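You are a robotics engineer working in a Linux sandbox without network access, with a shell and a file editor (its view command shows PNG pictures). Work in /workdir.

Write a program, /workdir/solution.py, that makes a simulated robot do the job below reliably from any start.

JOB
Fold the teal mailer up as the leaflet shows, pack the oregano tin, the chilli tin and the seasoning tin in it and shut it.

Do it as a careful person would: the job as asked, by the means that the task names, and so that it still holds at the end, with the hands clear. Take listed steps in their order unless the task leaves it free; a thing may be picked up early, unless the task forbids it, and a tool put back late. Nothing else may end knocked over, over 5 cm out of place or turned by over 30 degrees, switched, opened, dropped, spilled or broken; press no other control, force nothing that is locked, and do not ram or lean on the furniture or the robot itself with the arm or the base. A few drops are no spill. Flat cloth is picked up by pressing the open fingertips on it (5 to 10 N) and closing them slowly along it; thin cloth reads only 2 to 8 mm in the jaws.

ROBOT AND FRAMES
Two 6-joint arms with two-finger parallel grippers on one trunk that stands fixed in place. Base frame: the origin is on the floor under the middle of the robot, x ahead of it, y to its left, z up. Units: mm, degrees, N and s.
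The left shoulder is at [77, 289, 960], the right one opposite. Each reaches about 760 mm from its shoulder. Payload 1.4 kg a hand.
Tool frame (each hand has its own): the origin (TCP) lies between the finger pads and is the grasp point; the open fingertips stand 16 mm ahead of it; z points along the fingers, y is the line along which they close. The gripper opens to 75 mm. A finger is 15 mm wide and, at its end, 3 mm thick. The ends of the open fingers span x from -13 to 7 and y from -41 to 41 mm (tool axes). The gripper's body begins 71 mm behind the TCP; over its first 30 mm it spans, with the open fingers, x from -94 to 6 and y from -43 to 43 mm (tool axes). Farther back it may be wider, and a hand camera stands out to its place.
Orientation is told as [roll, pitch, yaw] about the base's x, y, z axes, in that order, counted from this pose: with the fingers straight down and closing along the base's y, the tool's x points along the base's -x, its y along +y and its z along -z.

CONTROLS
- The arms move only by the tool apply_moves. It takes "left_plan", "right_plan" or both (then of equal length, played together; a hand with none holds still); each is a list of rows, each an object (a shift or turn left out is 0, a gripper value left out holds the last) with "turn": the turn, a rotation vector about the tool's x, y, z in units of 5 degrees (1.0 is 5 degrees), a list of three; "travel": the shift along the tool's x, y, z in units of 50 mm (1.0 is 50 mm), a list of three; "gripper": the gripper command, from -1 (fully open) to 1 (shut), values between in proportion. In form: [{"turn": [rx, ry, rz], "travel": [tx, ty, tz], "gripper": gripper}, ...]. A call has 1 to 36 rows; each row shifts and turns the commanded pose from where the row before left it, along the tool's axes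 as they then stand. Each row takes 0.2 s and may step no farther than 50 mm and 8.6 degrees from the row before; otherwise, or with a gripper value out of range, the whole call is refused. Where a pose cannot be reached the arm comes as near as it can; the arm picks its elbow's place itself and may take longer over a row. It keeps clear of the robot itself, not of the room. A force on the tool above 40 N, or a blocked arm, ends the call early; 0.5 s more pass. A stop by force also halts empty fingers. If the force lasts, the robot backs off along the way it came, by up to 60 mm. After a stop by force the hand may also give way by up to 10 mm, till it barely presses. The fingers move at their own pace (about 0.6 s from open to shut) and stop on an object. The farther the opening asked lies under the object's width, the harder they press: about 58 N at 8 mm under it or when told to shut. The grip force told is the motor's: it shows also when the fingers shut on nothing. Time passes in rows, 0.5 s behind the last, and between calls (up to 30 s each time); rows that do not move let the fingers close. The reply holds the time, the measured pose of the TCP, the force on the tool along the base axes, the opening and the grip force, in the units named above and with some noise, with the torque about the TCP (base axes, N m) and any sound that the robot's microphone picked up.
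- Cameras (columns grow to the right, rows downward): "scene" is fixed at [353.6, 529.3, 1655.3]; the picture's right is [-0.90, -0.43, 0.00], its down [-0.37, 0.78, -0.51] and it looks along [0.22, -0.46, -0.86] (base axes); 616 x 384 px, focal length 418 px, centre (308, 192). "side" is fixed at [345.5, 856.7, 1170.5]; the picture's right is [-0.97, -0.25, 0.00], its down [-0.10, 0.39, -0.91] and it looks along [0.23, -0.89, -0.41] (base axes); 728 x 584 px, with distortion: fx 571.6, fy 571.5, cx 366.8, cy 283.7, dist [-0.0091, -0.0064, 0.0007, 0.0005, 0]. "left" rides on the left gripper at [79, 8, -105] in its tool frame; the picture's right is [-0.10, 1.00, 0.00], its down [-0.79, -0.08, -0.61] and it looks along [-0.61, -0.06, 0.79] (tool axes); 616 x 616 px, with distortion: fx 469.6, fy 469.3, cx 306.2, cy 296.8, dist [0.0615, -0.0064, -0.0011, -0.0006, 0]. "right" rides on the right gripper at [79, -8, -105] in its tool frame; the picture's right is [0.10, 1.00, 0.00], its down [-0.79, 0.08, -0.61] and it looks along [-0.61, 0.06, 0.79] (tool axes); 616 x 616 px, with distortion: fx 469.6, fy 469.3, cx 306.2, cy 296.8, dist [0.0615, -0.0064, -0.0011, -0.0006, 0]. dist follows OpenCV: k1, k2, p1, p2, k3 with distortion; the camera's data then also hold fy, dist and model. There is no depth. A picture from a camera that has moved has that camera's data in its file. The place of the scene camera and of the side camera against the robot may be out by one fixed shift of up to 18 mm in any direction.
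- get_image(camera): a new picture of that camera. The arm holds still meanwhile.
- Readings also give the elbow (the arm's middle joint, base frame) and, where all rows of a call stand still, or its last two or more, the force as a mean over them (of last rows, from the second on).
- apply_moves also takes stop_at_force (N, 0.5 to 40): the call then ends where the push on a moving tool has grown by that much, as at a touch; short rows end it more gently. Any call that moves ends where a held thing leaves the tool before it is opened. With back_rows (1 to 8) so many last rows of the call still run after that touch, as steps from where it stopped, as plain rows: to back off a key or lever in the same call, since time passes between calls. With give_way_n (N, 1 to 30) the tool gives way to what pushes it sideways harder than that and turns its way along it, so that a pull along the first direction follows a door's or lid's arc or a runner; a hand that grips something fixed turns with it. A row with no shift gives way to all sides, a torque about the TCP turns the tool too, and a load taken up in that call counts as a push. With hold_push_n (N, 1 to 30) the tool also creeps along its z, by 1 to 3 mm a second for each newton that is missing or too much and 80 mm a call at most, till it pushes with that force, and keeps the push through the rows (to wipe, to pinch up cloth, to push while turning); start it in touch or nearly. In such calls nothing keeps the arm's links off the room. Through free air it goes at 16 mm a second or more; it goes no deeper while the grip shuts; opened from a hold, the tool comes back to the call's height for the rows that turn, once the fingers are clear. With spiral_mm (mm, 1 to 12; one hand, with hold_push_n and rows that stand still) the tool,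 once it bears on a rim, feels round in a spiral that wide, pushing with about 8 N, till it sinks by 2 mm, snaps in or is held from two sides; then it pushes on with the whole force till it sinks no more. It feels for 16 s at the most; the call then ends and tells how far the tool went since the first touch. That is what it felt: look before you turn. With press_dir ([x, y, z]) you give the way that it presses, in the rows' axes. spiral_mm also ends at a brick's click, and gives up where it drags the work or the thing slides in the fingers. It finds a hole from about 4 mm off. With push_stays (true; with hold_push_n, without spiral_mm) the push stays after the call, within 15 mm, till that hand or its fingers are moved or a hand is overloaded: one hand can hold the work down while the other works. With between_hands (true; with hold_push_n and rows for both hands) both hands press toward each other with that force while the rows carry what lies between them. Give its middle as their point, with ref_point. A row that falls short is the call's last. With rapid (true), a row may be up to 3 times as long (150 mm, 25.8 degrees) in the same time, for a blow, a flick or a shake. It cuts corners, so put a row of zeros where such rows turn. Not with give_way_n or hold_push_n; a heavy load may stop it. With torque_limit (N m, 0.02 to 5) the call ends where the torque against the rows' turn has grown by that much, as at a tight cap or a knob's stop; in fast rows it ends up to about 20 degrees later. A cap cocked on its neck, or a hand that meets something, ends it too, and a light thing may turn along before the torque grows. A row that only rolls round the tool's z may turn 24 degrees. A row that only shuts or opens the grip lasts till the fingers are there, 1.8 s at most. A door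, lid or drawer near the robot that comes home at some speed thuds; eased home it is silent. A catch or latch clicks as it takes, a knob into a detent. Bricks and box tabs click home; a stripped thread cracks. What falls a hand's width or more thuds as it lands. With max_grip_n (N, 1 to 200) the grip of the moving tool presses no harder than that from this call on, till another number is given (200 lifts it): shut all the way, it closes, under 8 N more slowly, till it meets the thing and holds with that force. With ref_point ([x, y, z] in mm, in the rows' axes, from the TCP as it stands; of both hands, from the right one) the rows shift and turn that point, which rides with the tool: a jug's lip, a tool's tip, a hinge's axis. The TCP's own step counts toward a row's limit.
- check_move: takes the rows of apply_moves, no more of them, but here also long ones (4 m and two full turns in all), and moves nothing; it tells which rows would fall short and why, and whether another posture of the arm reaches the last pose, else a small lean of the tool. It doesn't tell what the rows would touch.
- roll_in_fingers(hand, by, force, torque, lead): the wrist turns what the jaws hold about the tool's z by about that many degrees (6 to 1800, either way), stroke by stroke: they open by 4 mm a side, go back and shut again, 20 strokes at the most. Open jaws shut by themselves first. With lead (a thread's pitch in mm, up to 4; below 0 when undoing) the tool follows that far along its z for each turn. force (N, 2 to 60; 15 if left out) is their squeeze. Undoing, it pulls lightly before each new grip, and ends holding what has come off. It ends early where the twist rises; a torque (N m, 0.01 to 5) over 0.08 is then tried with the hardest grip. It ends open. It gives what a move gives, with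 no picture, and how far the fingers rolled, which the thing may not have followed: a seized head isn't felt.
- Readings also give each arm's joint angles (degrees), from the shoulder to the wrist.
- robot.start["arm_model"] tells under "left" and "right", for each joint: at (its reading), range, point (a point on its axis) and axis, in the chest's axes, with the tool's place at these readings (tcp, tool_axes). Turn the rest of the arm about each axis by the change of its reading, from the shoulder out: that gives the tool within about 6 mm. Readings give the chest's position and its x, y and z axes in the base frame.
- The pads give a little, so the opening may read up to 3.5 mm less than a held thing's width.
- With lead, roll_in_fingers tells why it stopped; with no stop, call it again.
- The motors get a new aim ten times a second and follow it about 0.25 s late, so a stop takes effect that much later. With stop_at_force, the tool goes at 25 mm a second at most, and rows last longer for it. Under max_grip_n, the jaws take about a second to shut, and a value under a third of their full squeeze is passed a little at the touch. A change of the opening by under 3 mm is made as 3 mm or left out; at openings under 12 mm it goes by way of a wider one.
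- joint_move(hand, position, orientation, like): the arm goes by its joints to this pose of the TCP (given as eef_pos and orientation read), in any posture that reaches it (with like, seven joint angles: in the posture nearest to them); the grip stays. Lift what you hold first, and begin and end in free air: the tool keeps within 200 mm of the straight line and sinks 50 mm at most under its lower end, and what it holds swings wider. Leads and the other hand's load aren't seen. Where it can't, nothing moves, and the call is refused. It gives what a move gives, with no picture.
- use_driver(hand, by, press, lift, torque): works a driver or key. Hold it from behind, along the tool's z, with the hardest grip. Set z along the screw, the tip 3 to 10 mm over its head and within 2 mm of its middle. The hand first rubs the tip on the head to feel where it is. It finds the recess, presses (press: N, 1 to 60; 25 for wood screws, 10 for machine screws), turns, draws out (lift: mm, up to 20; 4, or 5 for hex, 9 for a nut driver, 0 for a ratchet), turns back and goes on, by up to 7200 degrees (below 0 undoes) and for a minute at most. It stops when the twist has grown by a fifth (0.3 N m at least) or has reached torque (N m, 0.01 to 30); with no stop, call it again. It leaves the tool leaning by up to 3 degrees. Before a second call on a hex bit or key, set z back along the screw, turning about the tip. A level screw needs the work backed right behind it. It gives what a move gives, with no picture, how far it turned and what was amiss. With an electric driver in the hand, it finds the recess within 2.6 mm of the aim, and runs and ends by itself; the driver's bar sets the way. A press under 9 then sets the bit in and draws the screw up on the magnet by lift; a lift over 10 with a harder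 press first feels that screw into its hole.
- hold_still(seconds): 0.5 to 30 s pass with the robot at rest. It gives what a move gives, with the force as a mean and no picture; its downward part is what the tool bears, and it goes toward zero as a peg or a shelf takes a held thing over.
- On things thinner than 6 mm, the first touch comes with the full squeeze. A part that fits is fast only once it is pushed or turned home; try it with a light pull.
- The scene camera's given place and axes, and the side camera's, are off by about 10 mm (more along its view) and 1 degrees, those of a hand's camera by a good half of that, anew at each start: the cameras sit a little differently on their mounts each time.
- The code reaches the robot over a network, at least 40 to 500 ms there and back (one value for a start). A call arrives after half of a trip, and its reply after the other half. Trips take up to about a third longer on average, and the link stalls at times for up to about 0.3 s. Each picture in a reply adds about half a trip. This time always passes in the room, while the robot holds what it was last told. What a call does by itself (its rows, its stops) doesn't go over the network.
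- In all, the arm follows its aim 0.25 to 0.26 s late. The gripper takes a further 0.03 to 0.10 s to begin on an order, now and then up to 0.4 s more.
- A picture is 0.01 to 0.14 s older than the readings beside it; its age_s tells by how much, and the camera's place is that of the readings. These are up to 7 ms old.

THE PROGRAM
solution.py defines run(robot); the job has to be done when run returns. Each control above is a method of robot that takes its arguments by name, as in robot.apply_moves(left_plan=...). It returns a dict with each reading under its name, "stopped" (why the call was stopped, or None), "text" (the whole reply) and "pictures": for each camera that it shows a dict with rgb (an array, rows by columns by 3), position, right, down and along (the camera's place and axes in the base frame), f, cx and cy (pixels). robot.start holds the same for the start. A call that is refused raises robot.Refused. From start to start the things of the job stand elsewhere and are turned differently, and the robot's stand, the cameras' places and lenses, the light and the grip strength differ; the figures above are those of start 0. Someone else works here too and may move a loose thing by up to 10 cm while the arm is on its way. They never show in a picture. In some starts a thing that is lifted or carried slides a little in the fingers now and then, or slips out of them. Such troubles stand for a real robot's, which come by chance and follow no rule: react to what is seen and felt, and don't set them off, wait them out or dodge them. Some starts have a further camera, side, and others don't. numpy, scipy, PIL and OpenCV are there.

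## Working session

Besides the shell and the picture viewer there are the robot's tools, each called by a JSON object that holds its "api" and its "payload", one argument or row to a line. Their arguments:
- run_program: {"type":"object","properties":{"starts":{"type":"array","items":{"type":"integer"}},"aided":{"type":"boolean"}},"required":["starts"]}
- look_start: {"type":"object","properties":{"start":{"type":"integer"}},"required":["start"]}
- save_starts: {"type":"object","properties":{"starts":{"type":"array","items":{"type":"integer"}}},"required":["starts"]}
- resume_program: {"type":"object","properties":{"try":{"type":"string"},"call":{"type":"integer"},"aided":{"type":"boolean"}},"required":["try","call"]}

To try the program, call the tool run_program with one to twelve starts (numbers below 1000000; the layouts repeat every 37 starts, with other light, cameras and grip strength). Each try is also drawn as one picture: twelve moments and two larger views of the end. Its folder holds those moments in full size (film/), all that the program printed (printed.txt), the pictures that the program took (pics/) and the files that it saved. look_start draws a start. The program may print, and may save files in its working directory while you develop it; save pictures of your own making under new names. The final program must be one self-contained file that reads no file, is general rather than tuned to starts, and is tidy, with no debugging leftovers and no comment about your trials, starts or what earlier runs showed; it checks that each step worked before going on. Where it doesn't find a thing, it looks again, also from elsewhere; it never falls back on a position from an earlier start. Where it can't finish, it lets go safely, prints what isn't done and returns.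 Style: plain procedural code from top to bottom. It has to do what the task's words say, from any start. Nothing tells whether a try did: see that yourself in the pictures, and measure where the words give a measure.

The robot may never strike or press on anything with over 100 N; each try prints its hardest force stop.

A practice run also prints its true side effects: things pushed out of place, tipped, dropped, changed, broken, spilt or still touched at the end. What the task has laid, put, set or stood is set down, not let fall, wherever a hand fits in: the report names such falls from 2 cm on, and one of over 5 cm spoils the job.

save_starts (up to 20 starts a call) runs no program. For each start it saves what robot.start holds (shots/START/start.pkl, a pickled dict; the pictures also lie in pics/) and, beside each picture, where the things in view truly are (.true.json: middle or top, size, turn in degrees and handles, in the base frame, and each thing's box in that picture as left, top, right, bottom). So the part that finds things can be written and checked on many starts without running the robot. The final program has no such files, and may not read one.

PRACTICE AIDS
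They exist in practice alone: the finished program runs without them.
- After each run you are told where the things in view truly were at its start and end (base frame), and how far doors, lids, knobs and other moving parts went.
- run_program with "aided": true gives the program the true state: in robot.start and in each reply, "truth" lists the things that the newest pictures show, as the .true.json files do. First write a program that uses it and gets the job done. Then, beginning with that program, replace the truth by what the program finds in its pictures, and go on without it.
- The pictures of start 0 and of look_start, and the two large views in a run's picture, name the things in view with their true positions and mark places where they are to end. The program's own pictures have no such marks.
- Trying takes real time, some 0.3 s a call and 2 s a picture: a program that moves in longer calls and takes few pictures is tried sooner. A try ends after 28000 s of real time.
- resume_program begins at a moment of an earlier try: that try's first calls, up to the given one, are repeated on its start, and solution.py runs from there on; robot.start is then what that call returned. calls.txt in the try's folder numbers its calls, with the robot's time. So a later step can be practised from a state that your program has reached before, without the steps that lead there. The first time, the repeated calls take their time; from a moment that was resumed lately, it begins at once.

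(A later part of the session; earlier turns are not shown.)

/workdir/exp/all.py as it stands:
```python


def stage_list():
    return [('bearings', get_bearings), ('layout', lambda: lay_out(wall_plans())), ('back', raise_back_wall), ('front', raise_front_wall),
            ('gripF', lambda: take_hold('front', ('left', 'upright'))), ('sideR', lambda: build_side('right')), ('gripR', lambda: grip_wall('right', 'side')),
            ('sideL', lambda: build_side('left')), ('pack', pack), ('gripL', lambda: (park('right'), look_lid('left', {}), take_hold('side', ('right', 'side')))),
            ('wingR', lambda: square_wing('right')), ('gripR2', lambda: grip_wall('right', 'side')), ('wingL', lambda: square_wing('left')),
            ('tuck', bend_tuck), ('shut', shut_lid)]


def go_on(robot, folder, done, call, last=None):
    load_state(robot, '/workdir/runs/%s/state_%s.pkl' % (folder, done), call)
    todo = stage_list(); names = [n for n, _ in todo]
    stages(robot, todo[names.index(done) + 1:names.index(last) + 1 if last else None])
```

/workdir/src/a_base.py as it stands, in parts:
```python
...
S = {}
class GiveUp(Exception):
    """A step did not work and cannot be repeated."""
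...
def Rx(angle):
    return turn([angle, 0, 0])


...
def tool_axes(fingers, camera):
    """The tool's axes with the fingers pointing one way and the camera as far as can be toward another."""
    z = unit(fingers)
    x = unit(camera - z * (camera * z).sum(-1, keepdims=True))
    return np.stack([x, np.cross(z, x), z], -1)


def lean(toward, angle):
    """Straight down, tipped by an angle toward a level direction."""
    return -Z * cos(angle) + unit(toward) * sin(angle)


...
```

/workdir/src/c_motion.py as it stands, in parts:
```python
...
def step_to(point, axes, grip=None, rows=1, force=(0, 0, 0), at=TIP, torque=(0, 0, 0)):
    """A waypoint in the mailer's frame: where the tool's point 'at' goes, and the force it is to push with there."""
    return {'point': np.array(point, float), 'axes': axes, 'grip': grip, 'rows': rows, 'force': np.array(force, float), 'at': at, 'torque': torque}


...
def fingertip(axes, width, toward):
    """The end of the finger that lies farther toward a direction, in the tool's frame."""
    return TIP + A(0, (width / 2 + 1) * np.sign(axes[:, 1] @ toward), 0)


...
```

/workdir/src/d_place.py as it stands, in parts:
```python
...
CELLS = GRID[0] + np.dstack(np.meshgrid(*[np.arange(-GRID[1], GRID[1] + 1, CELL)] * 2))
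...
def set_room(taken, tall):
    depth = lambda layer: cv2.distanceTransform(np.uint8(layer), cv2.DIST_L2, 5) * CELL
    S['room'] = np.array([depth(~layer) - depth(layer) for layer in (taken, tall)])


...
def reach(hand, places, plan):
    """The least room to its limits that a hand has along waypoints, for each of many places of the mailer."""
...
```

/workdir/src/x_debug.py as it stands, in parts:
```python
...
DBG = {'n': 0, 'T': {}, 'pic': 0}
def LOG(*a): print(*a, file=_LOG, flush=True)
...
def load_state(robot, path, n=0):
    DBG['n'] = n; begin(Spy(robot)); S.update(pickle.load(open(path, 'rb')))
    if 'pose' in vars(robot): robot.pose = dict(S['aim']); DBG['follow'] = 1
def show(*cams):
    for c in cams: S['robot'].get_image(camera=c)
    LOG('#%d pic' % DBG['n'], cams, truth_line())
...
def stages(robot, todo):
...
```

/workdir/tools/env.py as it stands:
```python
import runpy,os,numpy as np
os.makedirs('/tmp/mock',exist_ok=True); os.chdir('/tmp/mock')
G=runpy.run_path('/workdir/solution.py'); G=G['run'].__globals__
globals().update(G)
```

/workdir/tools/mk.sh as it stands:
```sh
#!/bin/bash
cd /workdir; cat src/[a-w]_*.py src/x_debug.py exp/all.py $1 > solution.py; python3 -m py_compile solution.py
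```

{"api": "run_program", "payload": {
  "starts": [12,5],
  "aided": true
}}

```text
start 12: the program ran to its end; ended at 341 s after 118 calls; force stops 0; side effects: gift is still touched; picture: runs/050_start12/film.png
truly, at the start (base frame, mm): teal mailer middle [379.0, 58.0, 741.0], turned -66.0 degrees; oregano tin middle [316.0, -319.0, 753.0], turned -66.0 degrees; teal mailer inside top [383.0, 60.0, 743.0], turned -66.0 degrees; chilli tin middle [390.0, -296.0, 753.0], turned -83.0 degrees; seasoning tin middle [465.0, -273.0, 753.0], turned -69.0 degrees; teal mailer front wall middle [297.0, 21.0, 741.0], turned to 0.0 degrees (shut 90.0, open 0.0); teal mailer left front ear middle [248.0, 132.0, 741.0], turned to -0.0 degrees (shut 90.0, open 0.0); teal mailer left outer wall middle [326.0, 177.0, 741.0], turned to -0.0 degrees (shut 90.0, open 0.0); teal mailer right front ear middle [348.0, -89.0, 741.0], turned to -0.0 degrees (shut 90.0, open 0.0); teal mailer left wall top middle [312.0, 209.0, 741.0], turned to 0.0 degrees (shut 90.0, open 0.0); narrow packing tray middle [390.0, -296.0, 745.0], turned -73.0 degrees; teal mailer right outer wall middle [433.0, -60.0, 741.0], turned to -0.0 degrees (shut 90.0, open 0.0); teal mailer back wall middle [462.0, 96.0, 741.0], turned to -0.0 degrees (shut 90.0, open 0.0); teal mailer left inner wall middle [297.0, 240.0, 741.0], turned to 0.0 degrees (shut 90.0, open 0.0); teal mailer left back ear middle [411.0, 206.0, 741.0], turned to 0.0 degrees (shut 90.0, open 0.0); teal mailer right wall top middle [447.0, -92.0, 741.0], turned to 0.0 degrees (shut 90.0, open 0.0)
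truly, at the end (base frame, mm): teal mailer middle [416.0, 44.0, 741.0], turned -17.0 degrees; oregano tin middle [316.0, -319.0, 753.0], turned -66.0 degrees; teal mailer inside top [417.0, 47.0, 743.0], turned -17.0 degrees; chilli tin middle [390.0, -296.0, 753.0], turned -83.0 degrees; seasoning tin middle [465.0, -273.0, 753.0], turned -69.0 degrees; teal mailer front wall middle [390.0, -43.0, 742.0], turned to 0.5 degrees (shut 90.0, open 0.0); teal mailer left front ear middle [275.0, -7.0, 742.0], turned to 0.0 degrees (shut 90.0, open 0.0); teal mailer left outer wall middle [292.0, 81.0, 742.0], turned to 0.0 degrees (shut 90.0, open 0.0); teal mailer tuck flap middle [492.0, 297.0, 748.0], turned to 0.5 degrees (shut 90.0, open 0.0); teal mailer back wall middle [442.0, 130.0, 742.0], turned to 1.4 degrees (shut 90.0, open 0.0); teal mailer left wall top middle [258.0, 91.0, 742.0], turned to -0.0 degrees (shut 90.0, open 0.0); teal mailer left back ear middle [326.0, 164.0, 742.0], turned to -0.0 degrees (shut 90.0, open 0.0); teal mailer lid middle [467.0, 216.0, 745.0], turned to 0.4 degrees (shut 90.0, open 0.0); teal mailer right front ear middle [507.0, -76.0, 742.0], turned to 0.0 degrees (shut 90.0, open 0.0); teal mailer left lid wing middle [362.0, 248.0, 745.0], turned to 0.9 degrees (shut 90.0, open 0.0); teal mailer right outer wall middle [541.0, 6.0, 742.0], turned to 0.1 degrees (shut 90.0, open 0.0)
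truly, parts that move: teal mailer front wall turns from 90 (shut) to 0 (open) degrees: 0 at the start, 0 to 0.5 on the way, 0.5 at the end; teal mailer left front ear turns from 90 (shut) to 0 (open) degrees: -0 at the start, -0 to -0 on the way, 0 at the end; teal mailer left outer wall turns from 90 (shut) to 0 (open) degrees: -0 at the start, -0 to -0 on the way, 0 at the end; teal mailer right front ear turns from 90 (shut) to 0 (open) degrees: -0 at the start, -0 to -0 on the way, 0 at the end; teal mailer left wall top turns from 90 (shut) to 0 (open) degrees: 0 at the start, 0 to 0 on the way, -0 at the end; teal mailer right outer wall turns from 90 (shut) to 0 (open) degrees: -0 at the start, -0 to 0.1 on the way, 0.1 at the end; teal mailer back wall turns from 90 (shut) to 0 (open) degrees: -0 at the start, -0 to 1.5 on the way, 1.4 at the end; teal mailer left inner wall turns from 90 (shut) to 0 (open) degrees: 0 at the start, 0 to 0 on the way, 0 at the end
bearings ok #72 154s
layout ok #94 77s
FAILED back GiveUp('the tuck does not lift off the table') | M[416  44 741] y-17 t0

start 5: the program ran to its end; ended at 290 s after 116 calls; force stops 0; side effects: gift is still touched; picture: runs/050_start5/film.png
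truly, at the start (base frame, mm): teal mailer middle [403.0, 215.0, 741.0], turned -89.0 degrees; oregano tin middle [541.0, -93.0, 753.0], turned -133.0 degrees; teal mailer inside top [407.0, 215.0, 743.0], turned -89.0 degrees; chilli tin middle [591.0, -152.0, 753.0], turned -150.0 degrees; seasoning tin middle [641.0, -212.0, 753.0], turned -136.0 degrees; teal mailer front wall middle [313.0, 213.0, 741.0], turned to 0.0 degrees (shut 90.0, open 0.0); teal mailer right front ear middle [317.0, 91.0, 741.0], turned to -0.0 degrees (shut 90.0, open 0.0); teal mailer right outer wall middle [406.0, 85.0, 741.0], turned to -0.0 degrees (shut 90.0, open 0.0); teal mailer right wall top middle [407.0, 50.0, 741.0], turned to 0.0 degrees (shut 90.0, open 0.0); teal mailer back wall middle [494.0, 217.0, 741.0], turned to -0.0 degrees (shut 90.0, open 0.0); teal mailer right back ear middle [495.0, 96.0, 741.0], turned to 0.0 degrees (shut 90.0, open 0.0); teal mailer right inner wall middle [408.0, 16.0, 741.0], turned to 0.0 degrees (shut 90.0, open 0.0); teal mailer left front ear middle [311.0, 334.0, 741.0], turned to -0.0 degrees (shut 90.0, open 0.0); teal mailer left outer wall middle [400.0, 345.0, 741.0], turned to -0.0 degrees (shut 90.0, open 0.0); teal mailer left back ear middle [489.0, 338.0, 741.0], turned to 0.0 degrees (shut 90.0, open 0.0); teal mailer left wall top middle [399.0, 380.0, 741.0], turned to 0.0 degrees (shut 90.0, open 0.0)
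truly, at the end (base frame, mm): teal mailer middle [394.0, 89.0, 741.0], turned -4.0 degrees; oregano tin middle [542.0, -94.0, 753.0], turned -133.0 degrees; teal mailer inside top [394.0, 93.0, 743.0], turned -4.0 degrees; chilli tin middle [592.0, -154.0, 753.0], turned -150.0 degrees; seasoning tin middle [642.0, -214.0, 753.0], turned -136.0 degrees; teal mailer front wall middle [388.0, -1.0, 742.0], turned to 0.0 degrees (shut 90.0, open 0.0); teal mailer left outer wall middle [265.0, 99.0, 742.0], turned to 0.0 degrees (shut 90.0, open 0.0); teal mailer left front ear middle [267.0, 9.0, 742.0], turned to 0.0 degrees (shut 90.0, open 0.0); teal mailer tuck flap middle [413.0, 353.0, 748.0], turned to 0.5 degrees (shut 90.0, open 0.0); teal mailer back wall middle [401.0, 180.0, 742.0], turned to 1.6 degrees (shut 90.0, open 0.0); teal mailer left wall top middle [230.0, 101.0, 742.0], turned to -0.0 degrees (shut 90.0, open 0.0); teal mailer left back ear middle [280.0, 187.0, 742.0], turned to -0.0 degrees (shut 90.0, open 0.0); teal mailer lid middle [407.0, 268.0, 745.0], turned to 0.2 degrees (shut 90.0, open 0.0); teal mailer right front ear middle [509.0, -8.0, 742.0], turned to 0.0 degrees (shut 90.0, open 0.0); teal mailer right outer wall middle [524.0, 80.0, 742.0], turned to 0.0 degrees (shut 90.0, open 0.0); teal mailer left lid wing middle [297.0, 277.0, 745.0], turned to 0.1 degrees (shut 90.0, open 0.0)
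truly, parts that move: teal mailer front wall turns from 90 (shut) to 0 (open) degrees: 0 at the start, 0 to 0 on the way, 0 at the end; teal mailer right front ear turns from 90 (shut) to 0 (open) degrees: -0 at the start, -0 to -0 on the way, 0 at the end; teal mailer right outer wall turns from 90 (shut) to 0 (open) degrees: -0 at the start, -0 to 0.1 on the way, 0 at the end; teal mailer right wall top turns from 90 (shut) to 0 (open) degrees: 0 at the start, 0 to 0 on the way, -0 at the end; teal mailer back wall turns from 90 (shut) to 0 (open) degrees: -0 at the start, -0 to 1.6 on the way, 1.6 at the end; teal mailer right back ear turns from 90 (shut) to 0 (open) degrees: 0 at the start, 0 to 0 on the way, 0 at the end; teal mailer right inner wall turns from 90 (shut) to 0 (open) degrees: 0 at the start, 0 to 0 on the way, 0 at the end; teal mailer left front ear turns from 90 (shut) to 0 (open) degrees: -0 at the start, -0 to -0 on the way, 0 at the end
bearings ok #72 133s
layout ok #90 72s
FAILED back GiveUp('the tuck does not lift off the table') | M[394  89 741] y-4 t0 back=2
```

```bash
cd /workdir; grep -v '^#[0-9]* t[0-9]' runs/050_start12/log.txt | cut -c1-220 | head -60; sed -n '/===== back/,$p' runs/050_start12/log.txt | cut -c1-200 | head -30
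```

```text
===== bearings
blank [376.8  41.2 -64.7] 122 188 M[379  58 741] y-66 t0 
   fly left size 45 lack 0 ends [33.6 32.4] ['calibrate', 'get_bearings', 'stages']
cal left 12 [0.9 1.  0.4 1.  0.4 1.3 1.  0.8 0.2 1.  0.4 0.3] [107, 104, 91, 99, 136, 70, 128, 62, 173, 104, 96, 117]
[ -0.01  -0.03  -0.19   2.52   1.13   0.38  -0.    -0.     0.    -0.    -0.     0.    -0.     0.04   0.11   0.45   0.37   0.11   4.38 -23.36  -2.63  -0.06  -0.66   0.7   -3.55  -0.71  -0.87   0.03   0.05  -0.04]
   fly right size 45 lack 0 ends [34.5 30.5] ['calibrate', 'get_bearings', 'stages']
cal right 12 [0.8 0.7 0.6 0.5 0.9 0.6 0.6 1.1 0.3 0.4 0.7 0.5] [120, 120, 148, 230, 132, 141, 91, 112, 188, 115, 104, 70]
[  0.01   0.02  -0.36   3.31   0.22   1.71  -0.01   0.     0.     0.    -0.     0.    -0.     0.04   0.06   0.46   0.52   0.11  17.62 -22.87  -5.12  -0.06  -0.75   1.24   0.21   3.33   2.18  -0.13  -0.32   0.21]
#58 look 165/176 moved [ 2.  -2.  -0.2] sd [1.5 1.8 0.3]  | M[379  58 741] y-66 t0 
oregano tin [ 309. -312.] 0.85 [316.0, -319.0, 753.0]
chilli tin [ 383. -287.] 0.84 [390.0, -296.0, 753.0]
seasoning tin [ 458. -262.] 0.61 [465.0, -273.0, 753.0]
STATE bearings call 72
===== layout
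goal [395.  60. -11.] best 19.0 edge 225.0
#74 look 162/174 moved [-0.   0.1  0. ] sd [1.5 1.7 0.3]  | M[379  58 741] y-66 t0 
at [364.9  61.8 -64.9] -96.1
push left [-221.8   53.9] [-0.  1.] 1 [348.4  36.7 -51.3] 5
#78 look 166/174 moved [-0.2  2.1 -0.3] sd [1.6 1.6 0.3]  | M[364  34 742] y-52 t0 
at [349.9  38.2 -51.6] -51.4
push right [ 132.5 -113.8] [ 0.5 -0.9] -1 [424.  108.6 -24.1] 10
#84 look 153/169 moved [-27.1 -32.3 -12. ] sd [1.5 1.5 0.3]  | M[400  85 742] y-37 t0 
at [386.1  90.2 -36.1] -32.5
push right [175.7 -55.9] [ 0. -1.] -1 [412.   99.4 -25.7] 4
#90 look 159/169 moved [-9.1 -1.2 -2.2] sd [1.5 1.5 0.3]  | M[418  97 742] y-29 t0 
at [403.3 102.3 -27.9] -35.0
push left [-123.5  216.4] [-0.3  0.9] 1 [393.7  52.  -11.9] 6
#94 look 200/200 moved [ 9.9 -1.7 -4.1] sd [1.5 1.6 0.3]  | M[417  45 742] y-17 t0 
at [403.1  48.3 -16. ] 11.9
STATE layout call 94
===== back
   fly right size 45 lack 0 ends [ 5.5 59.3] ['hover', 'hold', 'raise_back_wall']
#98 look 95/107 moved [-2.8  4.5 -0.3] sd [1.8 1.2 0.3] back=0(0.6) lid=-0(0.9) tuck=-0(1.8) | M[417  44 741] y-17 t0 
prise tuck 0 gap 0.1 M[417  44 741] y-17 t0 
#101 look 95/108 moved [-0.3 -1.1 -0.2] sd [1.8 1.2 0.3] back=0(0.6) lid=0(0.9) tuck=-0(1.7) | M[417  44 741] y-17 t0 
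prise tuck 1 gap 1.2 M[417  44 741] y-17 t0 
#104 look 95/108 moved [ 0.4 -0.7 -0. ] sd [1.8 1.2 0.3] back=0(0.6) lid=-0(0.9) tuck=-0(1.9) | M[417  44 741] y-17 t0 
prise tuck 2 gap 0.0 M[417  44 741] y-17 t0 
#107 look 92/106 moved [-0.4  0.7  0. ] sd [1.8 1.2 0.3] back=0(0.6) lid=0(0.9) tuck=-0(1.8) | M[417  44 741] y-17 t0 
prise tuck 3 gap 0.9 M[417  44 741] y-17 t0 
#110 look 94/108 moved [ 0.3 -0.6  0. ] sd [1.8 1.2 0.3] back=1(0.6) lid=-1(0.9) tuck=-1(2.0) | M[417  44 741] y-17 t0 
prise tuck 4 gap 0.0 M[417  44 741] y-17 t0 
#113 look 93/107 moved [-0.4  0.5  0.1] sd [1.8 1.2 0.3] back=-0(0.6) lid=1(0.9) tuck=-1(1.9) | M[417  44 741] y-17 t0 
prise tuck 5 gap 0.5 M[417  44 741] y-17 t0 
#116 look 75/86 moved [-0.4 -0.3  0.2] sd [1.8 1.2 0.3] back=1(0.5) lid=1(0.9) tuck=-0(1.9) | M[416  44 741] y-17 t0 
prise tuck 6 gap 8.1 M[416  44 741] y-17 t0 
FAILED back GiveUp('the tuck does not lift off the table')
#118 pic ('scene',) M[416  44 741] y-17 t0 
===== back
   fly right size 45 lack 0 ends [ 5.5 59.3] ['hover', 'hold', 'raise_back_wall']
#95 t267 R[-31.7 -25.6  63. ] F[-2. -3.  1.] w0 | M[417  45 742] y-17 t0  
#96 t270 R[-35.9 -30.2  -3.1] F[ 0. -0. 19.] w0 | M[417  44 741] y-17 t0  
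#97 t274 L[-36.7 288.1  50.5] F[-9. -4.  0.] w32 | M[417  44 741] y-17 t0  
#98 look 95/107 moved [-2.8  4.5 -0.3] sd [1.8 1.2 0.3] back=0(0.6) lid=-0(0.9) tuck=-0(1.8) | M[417  44 741] y-17 t0 
prise tuck 0 gap 0.1 M[417  44 741] y-17 t0 
#99 t282 L[-36.5 290.4  96.9] F[10.  5. -0.] w32 R[-32.8 -32.6  -2. ] F[ 1. -1. 18.] w0 | M[417  44 741] y-17 t0  
#100 t283 L[-34.4 289.7  51.4] F[4. 2. 1.] w32 | M[417  44 741] y-17 t0  
#101 look 95/108 moved [-0.3 -1.1 -0.2] sd [1.8 1.2 0.3] back=0(0.6) lid=0(0.9) tuck=-0(1.7) | M[417  44 741] y-17 t0 
prise tuck 1 gap 1.2 M[417  44 741] y-17 t0 
#102 t292 L[-36.6 288.6  94.4] F[6. 2. 0.] w32 R[-32.8 -32.2  -2.3] F[ 0. -1. 18.] w0 | M[417  44 741] y-17 t0  
#103 t293 L[-34.5 289.8  53.9] F[-1. -0.  2.] w32 | M[417  44 741] y-17 t0  
#104 look 95/108 moved [ 0.4 -0.7 -0. ] sd [1.8 1.2 0.3] back=0(0.6) lid=-0(0.9) tuck=-0(1.9) | M[417  44 741] y-17 t0 
prise tuck 2 gap 0.0 M[417  44 741] y-17 t0 
#105 t302 L[-38.  289.9  96.4] F[ 4.  2. -0.] w32 R[-33.6 -31.8  -3.1] F[-1. -3. 20.] w0 | M[417  44 741] y-17 t0  
#106 t303 L[-35.9 290.4  51. ] F[0. 0. 2.] w32 | M[417  44 741] y-17 t0  
#107 look 92/106 moved [-0.4  0.7  0. ] sd [1.8 1.2 0.3] back=0(0.6) lid=0(0.9) tuck=-0(1.8) | M[417  44 741] y-17 t0 
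prise tuck 3 gap 0.9 M[417  44 741] y-17 t0 
#108 t311 L[-37.9 289.5  96.5] F[10.  5.  0.] w32 R[-33.6 -32.9  -3.2] F[-0. -3. 20.] w0 | M[417  44 741] y-17 t0  
#109 t313 L[-32.8 290.2  54. ] F[1. 0. 1.] w32 | M[417  44 741] y-17 t0  
#110 look 94/108 moved [ 0.3 -0.6  0. ] sd [1.8 1.2 0.3] back=1(0.6) lid=-1(0.9) tuck=-1(2.0) | M[417  44 741] y-17 t0 
prise tuck 4 gap 0.0 M[417  44 741] y-17 t0 
#111 t321 L[-36.8 288.7  97.5] F[ 5.  4. -2.] w32 R[-33.7 -32.1  -3. ] F[ 1. -1. 20.] w0 | M[417  44 741] y-17 t0  
#112 t323 L[-36.3 289.9  51.7] F[0. 0. 0.] w32 | M[417  44 741] y-17 t0  
#113 look 93/107 moved [-0.4  0.5  0.1] sd [1.8 1.2 0.3] back=-0(0.6) lid=1(0.9) tuck=-1(1.9) | M[417  44 741] y-17 t0 
prise tuck 5 gap 0.5 M[417  44 741] y-17 t0 
#114 t331 L[-36.3 289.7  95. ] F[ 7.  3. -0.] w32 R[-33.7 -33.1  -3.5] F[ 1. -1. 18.] w0 | M[416  44 741] y-17 t0  
#115 t332 L[-35.1 292.7  52.1] F[-8. -4.  1.] w32 | M[416  44 741] y-17 t0  
#116 look 75/86 moved [-0.4 -0.3  0.2] sd [1.8 1.2 0.3] back=1(0.5) lid=1(0.9) tuck=-0(1.9) | M[416  44 741] y-17 t0 
```

```bash
cd /workdir && ls runs/029_start12 runs/050_start12 | head -40; cut -c1-200 runs/029_start12/log.txt | head -24; grep -n "def prise" -A32 runs/029_start12/solution.py | cut -c1-220; cat exp/e13.py | cut -c1-200
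```

```text
runs/029_start12:
calls.txt
film
film.png
fit_081_0.jpg
fit_085_0.jpg
log.txt
pics
printed.txt
rec.pkl
solution.py
state_a.pkl
state_b.pkl
state_c.pkl

runs/050_start12:
calls.txt
film
film.png
fit_058_0.jpg
fit_074_0.jpg
fit_078_0.jpg
fit_084_0.jpg
fit_090_0.jpg
fit_094_0.jpg
fit_098_0.jpg
fit_101_0.jpg
fit_104_0.jpg
fit_107_0.jpg
fit_110_0.jpg
fit_113_0.jpg
fit_116_0.jpg
log.txt
map.png
pics
printed.txt
rec.pkl
solution.py
state_bearings.pkl
state_layout.pkl
#78 t175 R[-29.7 -26.7  62.1] F[-4. -5.  2.] w0 | M[414 143 742] y-19 t0  
#79 t178 R[-33.4 -32.5  -5.4] F[-2. -3. 17.] w0 | M[414 143 741] y-19 t0  
#80 t180 L[-39.4 290.6  42.8] F[-10.  -8.   1.] w32 | M[414 143 741] y-19 t0  
#81 look 93/101 moved [-2.7  0.  -0.5] sd [1.8 1.2 0.3] back=-0(0.6) lid=0(0.9) tuck=-1(1.8) | M[414 143 741] y-19 t0 
prise tuck 0 gap -1.4 M[414 143 741] y-19 t0 
#82 t186 L[-38.5 268.5  38.7] F[-5.  4.  0.] w32 R[-31.2 -30.5  -3.4] F[ 2. -5. 15.] w0 | M[414 143 741] y-19 t0 back=5 lid=6 
#83 t191 L[-36.2 273.2 143. ] F[-6. -5. -1.] w32 R[-32.2 -32.1  -5.2] F[ 1. -2. 14.] w0 | M[414 143 741] y-19 t0 lid=5 
#84 t192 L[-37.4 288.2  45.7] F[-0. -0.  2.] w32 | M[414 143 741] y-19 t0 lid=5 
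#85 look 79/87 moved [0.4 1.2 0.1] sd [1.8 1.2 0.3] back=-0(0.6) lid=5(0.9) tuck=0(1.5) | M[414 143 741] y-19 t0 lid=5
prise tuck 1 gap 14.3 M[414 143 741] y-19 t0 lid=5
#86 pic ('side',) M[414 143 741] y-19 t0 lid=5
STATE a call 86
#87 t196 L[-57.3 307.8  41.8] F[ -4. -10.   1.] w0 | M[414 143 741] y-19 t0 lid=5 
#88 t197 L[-52.2 305.8   7.7] F[-2. -4.  1.] w0 R[-32.6 -33.2  -5.2] F[ 1. -0. 14.] w0 | M[414 143 741] y-19 t0 lid=5 
   aim [-50.  305.5   5. ]
#89 t199 L[-43.4 286.3   1.8] F[-5.  0.  2.] w0 R[-32.4 -33.6  -5.3] F[ 1. -0. 16.] w0 | M[414 142 741] y-19 t0 lid=5 
   aim [-38.  269.5   5. ]
#90 pic ('side',) M[414 142 741] y-19 t0 lid=5
#91 t201 L[-43.6 258.   93.6] F[ 2.  5. -0.] w0 R[-32.6 -33.5  -5.3] F[ 0. -8. 18.] w0 | M[415 142 741] y-19 t0 back=11 lid=22 tuck=3 
   aim [-40.  247.   95.5]
#92 t203 L[-42.6 208.  145.2] F[ 2.  7. -1.] w0 R[-32.4 -33.7  -5.1] F[ 0. -3. 17.] w0 | M[415 142 741] y-19 t0 back=14 lid=41 tuck=5 
   aim [-40.  205.1 149.6]
#93 pic ('side',) M[415 142 741] y-19 t0 back=14 lid=41 tuck=5
#94 t205 L[-43.9 137.  119.8] F[ 5.  6. -0.] w0 R[-32.3 -33.5  -5. ] F[ 0. -4. 17.] w0 | M[415 142 741] y-19 t0 back=6 lid=76 
808:def prise(hand, name, edge, normal, camera, bends, preload):
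809-    """Lifts a flap off the table by the friction of a fingertip against its edge, until it keeps a gap."""
810-    width = 32
811-    for attempt in range(6):
812-        gap = on(name, {}, *edge)[2]
813-        axes = tool_axes(lean(-normal, 10 if gap < 2.5 else 22), camera)
814-        at = fingertip(axes, width, normal)
815-        hover(hand, on(name, {}, *edge) + 12 * normal + 40 * Z, axes, opening(width), at)
816-        look([hand], {crease: 6. for crease in bends}, [{crease: k * bend for crease, bend in bends.items()} for k in (0, .2, .4)])
817-        start = on(name, {}, *edge)
818-        LOG('prise', name, attempt, 'gap %.1f' % start[2], truth_line())
819-        if start[2] > 13:
820-            return
821-        foot, force = start * (1, 1, 0), preload * (1 + .15 * attempt)
822-        plan = [step_to(foot + 10 * normal + 8 * Z, axes, at=at), step_to(foot + 10 * normal, axes, rows=4, force=-5 * Z, at=at),
823-                step_to(foot + 2 * normal, axes, rows=8, force=-5 * Z - force * normal, at=at)]
824-        for share in np.linspace(0, 1, 9):
825-            angles = {crease: S['angles'].get(crease, 0) * (1 - share) + bend * share for crease, bend in bends.items()}
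826-            tilt = panel_poses(angles)[name][0]
827-            follow = turn(turn_of(tilt) * min(1, 28 / max(np.linalg.norm(turn_of(tilt)), 1)))
828-            plan.append(step_to(on(name, angles, *(edge + 2 * normal[:2])), follow @ axes, rows=2, force=-force * tilt @ normal, at=at))
829-        top = plan[-1]
830-        braced(hand, plan + [step_to(top['point'], top['axes'], rows=4, at=at), step_to(top['point'] + 45 * normal, axes, at=at)])
831-    raise GiveUp('the %s does not lift off the table' % name)
832-
833-
834-def press_over(name, sign, x, angles, axes):
835-    """Waypoints that push the front or back wall through these angles with a fingertip on its outer face."""
836-    return [step_to(on(name, {name: angle}, x, sign * 107, -3), axes(angle), rows=3,
837-                    force=(5 + angle / 60) * A(0, -sign * sin(angle), cos(angle))) for angle in angles]
838-
839-
840-import pickle, os, json


def run(robot):
    load_state(robot, '/workdir/runs/022_start12/state_placed.pkl', 77)
    hold('right', -30, -25, tool_axes(lean(Y, 45), -X))
    prise('left', 'tuck', A(-35, 292), Y, -X, {'back': 22, 'lid': 18, 'tuck': 6}, 7)
    show('side'); save_state('a')
    R = lambda yaw: Rz(yaw) @ tool_axes(lean(-Y, 45), -X)
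    edge = on('tuck', {}, -40, 292); z = .35 * edge[2]
    hover('left', A(-55, 308, 40), R(40))
    plan = [step_to((-50, edge[1] + 14, z), R(40), rows=3), step_to((-38, edge[1] - 22, z), R(40), rows=3)]
    for b, l, t, name, x, y, yaw, f in ((18, 13, 4, 'tuck', -40, 270, 40, 1), (30, 22, 7, 'tuck', -40, 270, 35, 1), (42, 26, 3, 'lid', -45, 200, 25, 2), (55, 18, 2, 'lid', -45, 135, 10, 4), (62, 12, 2
        ang = {'back': b, 'lid': l, 'tuck': t}
        plan.append(step_to(on(name, ang, x, y, -3), R(yaw), rows=4, force=f * panel_poses(ang)[name][0][:, 2]))
    for k, w in enumerate(plan):
        braced('left', [w]); LOG('   aim', w['point'])
        if k in (1, 3, 5): show('side')
    for w in press_over('back', 1, -45, (75, 90, 110, 130, 150, 165, 177), lambda b: R(0)):
        braced('left', [w]); LOG('   aim', w['point'])
        if abs(w['point'][1] - 31) < 8: show('side')
    show('side'); save_state('b')
    back = press_over('back', 1, -45, (150, 120, 90, 70), lambda b: R(0))
    for w in back: w['force'] *= 0
    braced('left', back + [step_to(back[-1]['point'] + A(0, 40, 20), R(0), rows=3)]); show('side')
    let_go(20); show('side'); save_state('c')
```

```bash
cd /workdir && cat > exp/e32.py <<'EOF'


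def run(robot):
    load_state(robot, '/workdir/runs/050_start12/state_layout.pkl', 94)
    global braced
    whole = braced
    def stepwise(hand, plan, **o):
        DBG['at'] = plan[0]['at']
        for w in plan:
            whole(hand, [w], **o); LOG('   aim', w['point'], w['force'], {k: v['now'] for k, v in DBG['T'].items() if k in ('back', 'lid', 'tuck')}, DBG['T']['tuck']['centre'])
            if 2 < w['point'][2] < 25 and w['force'].any(): show('side')
        raise GiveUp('x')
    braced = stepwise
    stages(robot, stage_list()[2:3])
EOF
tools/mk.sh exp/e32.py
```

```text
(no output)
```

{"api": "resume_program", "payload": {
  "try": "050_start12",
  "call": 94,
  "aided": true
}}

```text
start 12: the program ran to its end; ended at 292 s after 17 calls; force stops 0; side effects: gift is still touched; picture: runs/051_start12/film.png
truly, at the start (base frame, mm): teal mailer middle [379.0, 58.0, 741.0], turned -66.0 degrees; oregano tin middle [316.0, -319.0, 753.0], turned -66.0 degrees; teal mailer inside top [383.0, 60.0, 743.0], turned -66.0 degrees; chilli tin middle [390.0, -296.0, 753.0], turned -83.0 degrees; seasoning tin middle [465.0, -273.0, 753.0], turned -69.0 degrees; teal mailer front wall middle [297.0, 21.0, 741.0], turned to 0.0 degrees (shut 90.0, open 0.0); teal mailer left front ear middle [248.0, 132.0, 741.0], turned to -0.0 degrees (shut 90.0, open 0.0); teal mailer left outer wall middle [326.0, 177.0, 741.0], turned to -0.0 degrees (shut 90.0, open 0.0); teal mailer right front ear middle [348.0, -89.0, 741.0], turned to -0.0 degrees (shut 90.0, open 0.0); teal mailer left wall top middle [312.0, 209.0, 741.0], turned to 0.0 degrees (shut 90.0, open 0.0); narrow packing tray middle [390.0, -296.0, 745.0], turned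 -73.0 degrees; teal mailer right outer wall middle [433.0, -60.0, 741.0], turned to -0.0 degrees (shut 90.0, open 0.0); teal mailer back wall middle [462.0, 96.0, 741.0], turned to -0.0 degrees (shut 90.0, open 0.0); teal mailer left inner wall middle [297.0, 240.0, 741.0], turned to 0.0 degrees (shut 90.0, open 0.0); teal mailer left back ear middle [411.0, 206.0, 741.0], turned to 0.0 degrees (shut 90.0, open 0.0); teal mailer right wall top middle [447.0, -92.0, 741.0], turned to 0.0 degrees (shut 90.0, open 0.0)
truly, at the end (base frame, mm): teal mailer middle [417.0, 44.0, 741.0], turned -17.0 degrees; oregano tin middle [316.0, -319.0, 753.0], turned -66.0 degrees; teal mailer inside top [418.0, 48.0, 743.0], turned -17.0 degrees; chilli tin middle [390.0, -296.0, 753.0], turned -83.0 degrees; seasoning tin middle [465.0, -273.0, 753.0], turned -69.0 degrees; teal mailer front wall middle [390.0, -42.0, 742.0], turned to 0.0 degrees (shut 90.0, open 0.0); teal mailer left front ear middle [275.0, -6.0, 742.0], turned to 0.0 degrees (shut 90.0, open 0.0); teal mailer left outer wall middle [292.0, 82.0, 742.0], turned to 0.0 degrees (shut 90.0, open 0.0); teal mailer tuck flap middle [493.0, 297.0, 743.0], turned to 0.7 degrees (shut 90.0, open 0.0); teal mailer back wall middle [443.0, 131.0, 741.0], turned to -0.0 degrees (shut 90.0, open 0.0); teal mailer left wall top middle [259.0, 92.0, 742.0], turned to -0.0 degrees (shut 90.0, open 0.0); teal mailer left back ear middle [327.0, 165.0, 742.0], turned to 0.0 degrees (shut 90.0, open 0.0); teal mailer right front ear middle [507.0, -76.0, 742.0], turned to 0.0 degrees (shut 90.0, open 0.0); teal mailer lid middle [469.0, 216.0, 742.0], turned to 0.3 degrees (shut 90.0, open 0.0); teal mailer right outer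 wall middle [541.0, 6.0, 741.0], turned to 0.0 degrees (shut 90.0, open 0.0); teal mailer left inner wall middle [226.0, 102.0, 742.0], turned to 0.0 degrees (shut 90.0, open 0.0)
truly, parts that move: teal mailer front wall turns from 90 (shut) to 0 (open) degrees: 0 at the start, 0 to 0 on the way, 0 at the end; teal mailer left front ear turns from 90 (shut) to 0 (open) degrees: -0 at the start, -0 to -0 on the way, 0 at the end; teal mailer left outer wall turns from 90 (shut) to 0 (open) degrees: -0 at the start, -0 to -0 on the way, 0 at the end; teal mailer right front ear turns from 90 (shut) to 0 (open) degrees: -0 at the start, -0 to -0 on the way, 0 at the end; teal mailer left wall top turns from 90 (shut) to 0 (open) degrees: 0 at the start, 0 to 0 on the way, -0 at the end; teal mailer right outer wall turns from 90 (shut) to 0 (open) degrees: -0 at the start, -0 to -0 on the way, 0 at the end; teal mailer back wall turns from 90 (shut) to 0 (open) degrees: -0 at the start, -0 to 7.3 on the way, -0 at the end; teal mailer left inner wall turns from 90 (shut) to 0 (open) degrees: 0 at the start, 0 to 0 on the way, 0 at the end
FAILED back GiveUp('x') | M[417  44 741] y-17 t0
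```

```bash
cd /workdir && cut -c1-200 runs/051_start12/log.txt
```

```text
===== back
   fly right size 45 lack 0 ends [ 5.5 59.3] ['hover', 'hold', 'raise_back_wall']
#95 t267 R[-29.9 -23.4  64.9] F[-3. -5.  2.] w0 | M[417  45 742] y-17 t0  
#96 t270 R[-35.9 -27.7  -2.1] F[-1. -3. 19.] w0 | M[417  44 741] y-17 t0  
#97 t274 L[-37.2 289.1  50.4] F[-9. -5.  1.] w32 | M[417  44 741] y-17 t0  
#98 look 92/105 moved [-2.8  4.6 -0.2] sd [1.8 1.2 0.3] back=0(0.6) lid=-0(0.9) tuck=-0(1.7) | M[417  44 741] y-17 t0 
prise tuck 0 gap 0.0 M[417  44 741] y-17 t0 
#99 t276 L[-33.2 302.8  11.3] F[ 0. -1.  2.] w32 R[-33.3 -19.7   6.7] F[ 1. -1. 18.] w0 | M[417  44 741] y-17 t0  
   aim [-35. 303.   8.] [0. 0. 0.] {'back': 0.0, 'lid': -0.0, 'tuck': 0.0} [493.0, 297.0, 742.0]
#100 t278 L[-36.1 302.1  -0.9] F[2. 1. 7.] w32 R[-33.2 -19.5   6.7] F[ 1. -0. 17.] w0 | M[417  44 741] y-17 t0  
   aim [-35. 303.   0.] [-0. -0. -5.] {'back': 0.0, 'lid': -0.0, 'tuck': 0.0} [493.0, 297.0, 742.0]
#101 t280 L[-36.4 288.   -0.7] F[7. 7. 3.] w32 R[-31.9 -16.9   8.7] F[ 0. -7. 18.] w0 | M[417  44 741] y-17 t0  
   aim [-35. 294.   0.] [-0. -7. -5.] {'back': -0.0, 'lid': 0.0, 'tuck': -0.0} [493.0, 297.0, 742.0]
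#102 t281 L[-36.5 288.1   0.6] F[ 1.  6. -1.] w32 R[-31.8 -16.8   8.7] F[-1. -9. 21.] w0 | M[417  44 741] y-17 t0  
   aim [-35.  294.   -0.1] [ 0. -7.  0.] {'back': 0.0, 'lid': 0.1, 'tuck': -0.0} [493.0, 297.0, 742.0]
#103 t282 L[-36.8 287.4  17.6] F[-6.  2.  1.] w32 R[-31.8 -16.8   8.7] F[ 0. -9. 20.] w0 | M[417  44 741] y-17 t0 back=2 lid=3 
   aim [-35.  293.2  19.7] [ 0.  -7.  -0.8] {'back': 2.4, 'lid': 2.7, 'tuck': -0.0} [493.0, 297.0, 757.0]
#104 pic ('side',) M[417  44 741] y-17 t0 back=2 lid=3
#105 t284 L[-36.9 285.   36.8] F[-9.  0.  1.] w32 R[-31.6 -17.    8.8] F[-0. -6. 19.] w0 | M[417  44 741] y-17 t0 back=5 lid=5 
   aim [-35.  290.4  39.2] [ 0.  -6.8 -1.6] {'back': 4.9, 'lid': 5.3, 'tuck': 1.2} [493.0, 295.0, 773.0]
#106 t286 L[-36.4 281.3  55.9] F[-4.  0. -0.] w32 R[-31.6 -16.8   8.8] F[-0. -6. 20.] w0 | M[417  44 741] y-17 t0 back=7 lid=8 tuck=2 
   aim [-35.  285.7  58.4] [ 0.  -6.6 -2.4] {'back': 7.3, 'lid': 8.0, 'tuck': 2.4} [492.0, 292.0, 788.0]
#107 t287 L[-40.4 267.6  71.2] F[ 4.  3. -0.] w32 R[-31.6 -16.9   8.6] F[ 1. -4. 19.] w0 | M[417  44 741] y-17 t0  
   aim [-35.  279.1  77. ] [ 0.  -6.3 -3.1] {'back': -0.0, 'lid': 0.3, 'tuck': 0.7} [493.0, 297.0, 743.0]
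#108 t288 L[-44.  248.2  87.6] F[ 8.  6. -2.] w32 R[-31.7 -16.8   8.5] F[ 1. -5. 18.] w0 | M[417  44 741] y-17 t0  
   aim [-35.  270.7  94.8] [ 0.  -5.9 -3.8] {'back': -0.0, 'lid': 0.3, 'tuck': 0.7} [493.0, 297.0, 743.0]
#109 t290 L[-35.  267.9  95.2] F[-3. -2. -1.] w32 R[-32.8 -18.    7.4] F[-0. -2. 19.] w0 | M[417  44 741] y-17 t0  
   aim [-35.  270.7  94.8] [0. 0. 0.] {'back': -0.0, 'lid': 0.3, 'tuck': 0.7} [493.0, 297.0, 743.0]
#110 t291 L[-38.3 306.4  94.2] F[ 4.  3. -0.] w32 R[-33.1 -18.7   6.8] F[ 1. -2. 19.] w0 | M[417  44 741] y-17 t0  
   aim [-35.  307.   94.8] [0. 0. 0.] {'back': -0.0, 'lid': 0.3, 'tuck': 0.7} [493.0, 297.0, 743.0]
FAILED back GiveUp('x')
#111 pic ('scene',) M[417  44 741] y-17 t0 
```

```bash
cd /workdir && cat > an/f4.py <<'EOF'
exec(open('/workdir/tools/env.py').read())
S.update(angles={},edge=0); set_room(CELLS[...,0]<0,CELLS[...,0]<0)
P=np.array(((380,90,-11),(440,60,3),(470,105,3),(380,170,-5),(390,200,-5),(425,195,3),(380,225,-4),(410,240,3)),float)
for rake in (35,45,52):
  for phi in (0,12,20,28):
    ax=Rx(-rake)@tool_axes(lean(X,phi),-X); at=fingertip(ax,32,Y)
    print(rake,phi,[reach('left',P,[step_to((-35,y,z),ax,at=at)]).round().astype(int).tolist() for y,z in ((303,0),(250,125))])
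EOF
python3 an/f4.py
```

```text
35 0 [[20, 38, 26, 14, 6, 15, 3, 6], [8, 24, 14, 4, -2, 5, -4, -2]]
35 12 [[36, 46, 46, 29, 21, 31, 18, 22], [23, 41, 33, 17, 12, 20, 9, 12]]
35 20 [[47, 40, 48, 33, 31, 33, 28, 25], [34, 42, 46, 26, 21, 30, 17, 22]]
35 28 [[44, 36, 46, 28, 33, 28, 25, 21], [40, 37, 48, 26, 31, 30, 23, 22]]
45 0 [[6, 29, 15, -1, -18, 0, -23, -18], [-1, 18, 7, -7, -15, -6, -17, -14]]
45 12 [[23, 43, 36, 14, 5, 17, 0, 6], [14, 37, 27, 7, 0, 10, -4, 1]]
45 20 [[34, 40, 40, 24, 15, 29, 11, 17], [25, 40, 40, 16, 9, 21, 5, 11]]
45 28 [[37, 35, 37, 29, 26, 28, 21, 20], [37, 37, 38, 26, 19, 29, 14, 21]]
52 0 [[-5, 21, 5, -15, -27, -16, -28, -26], [-8, 14, 0, -15, -25, -14, -29, -25]]
52 12 [[12, 29, 27, 2, -11, 6, -19, -9], [7, 33, 21, -2, -10, 2, -13, -9]]
52 20 [[24, 24, 24, 12, 2, 17, -3, 4], [18, 33, 33, 7, 0, 13, -4, 2]]
52 28 [[17, 17, 17, 17, 14, 17, 8, 16], [30, 32, 31, 17, 10, 25, 5, 12]]
```

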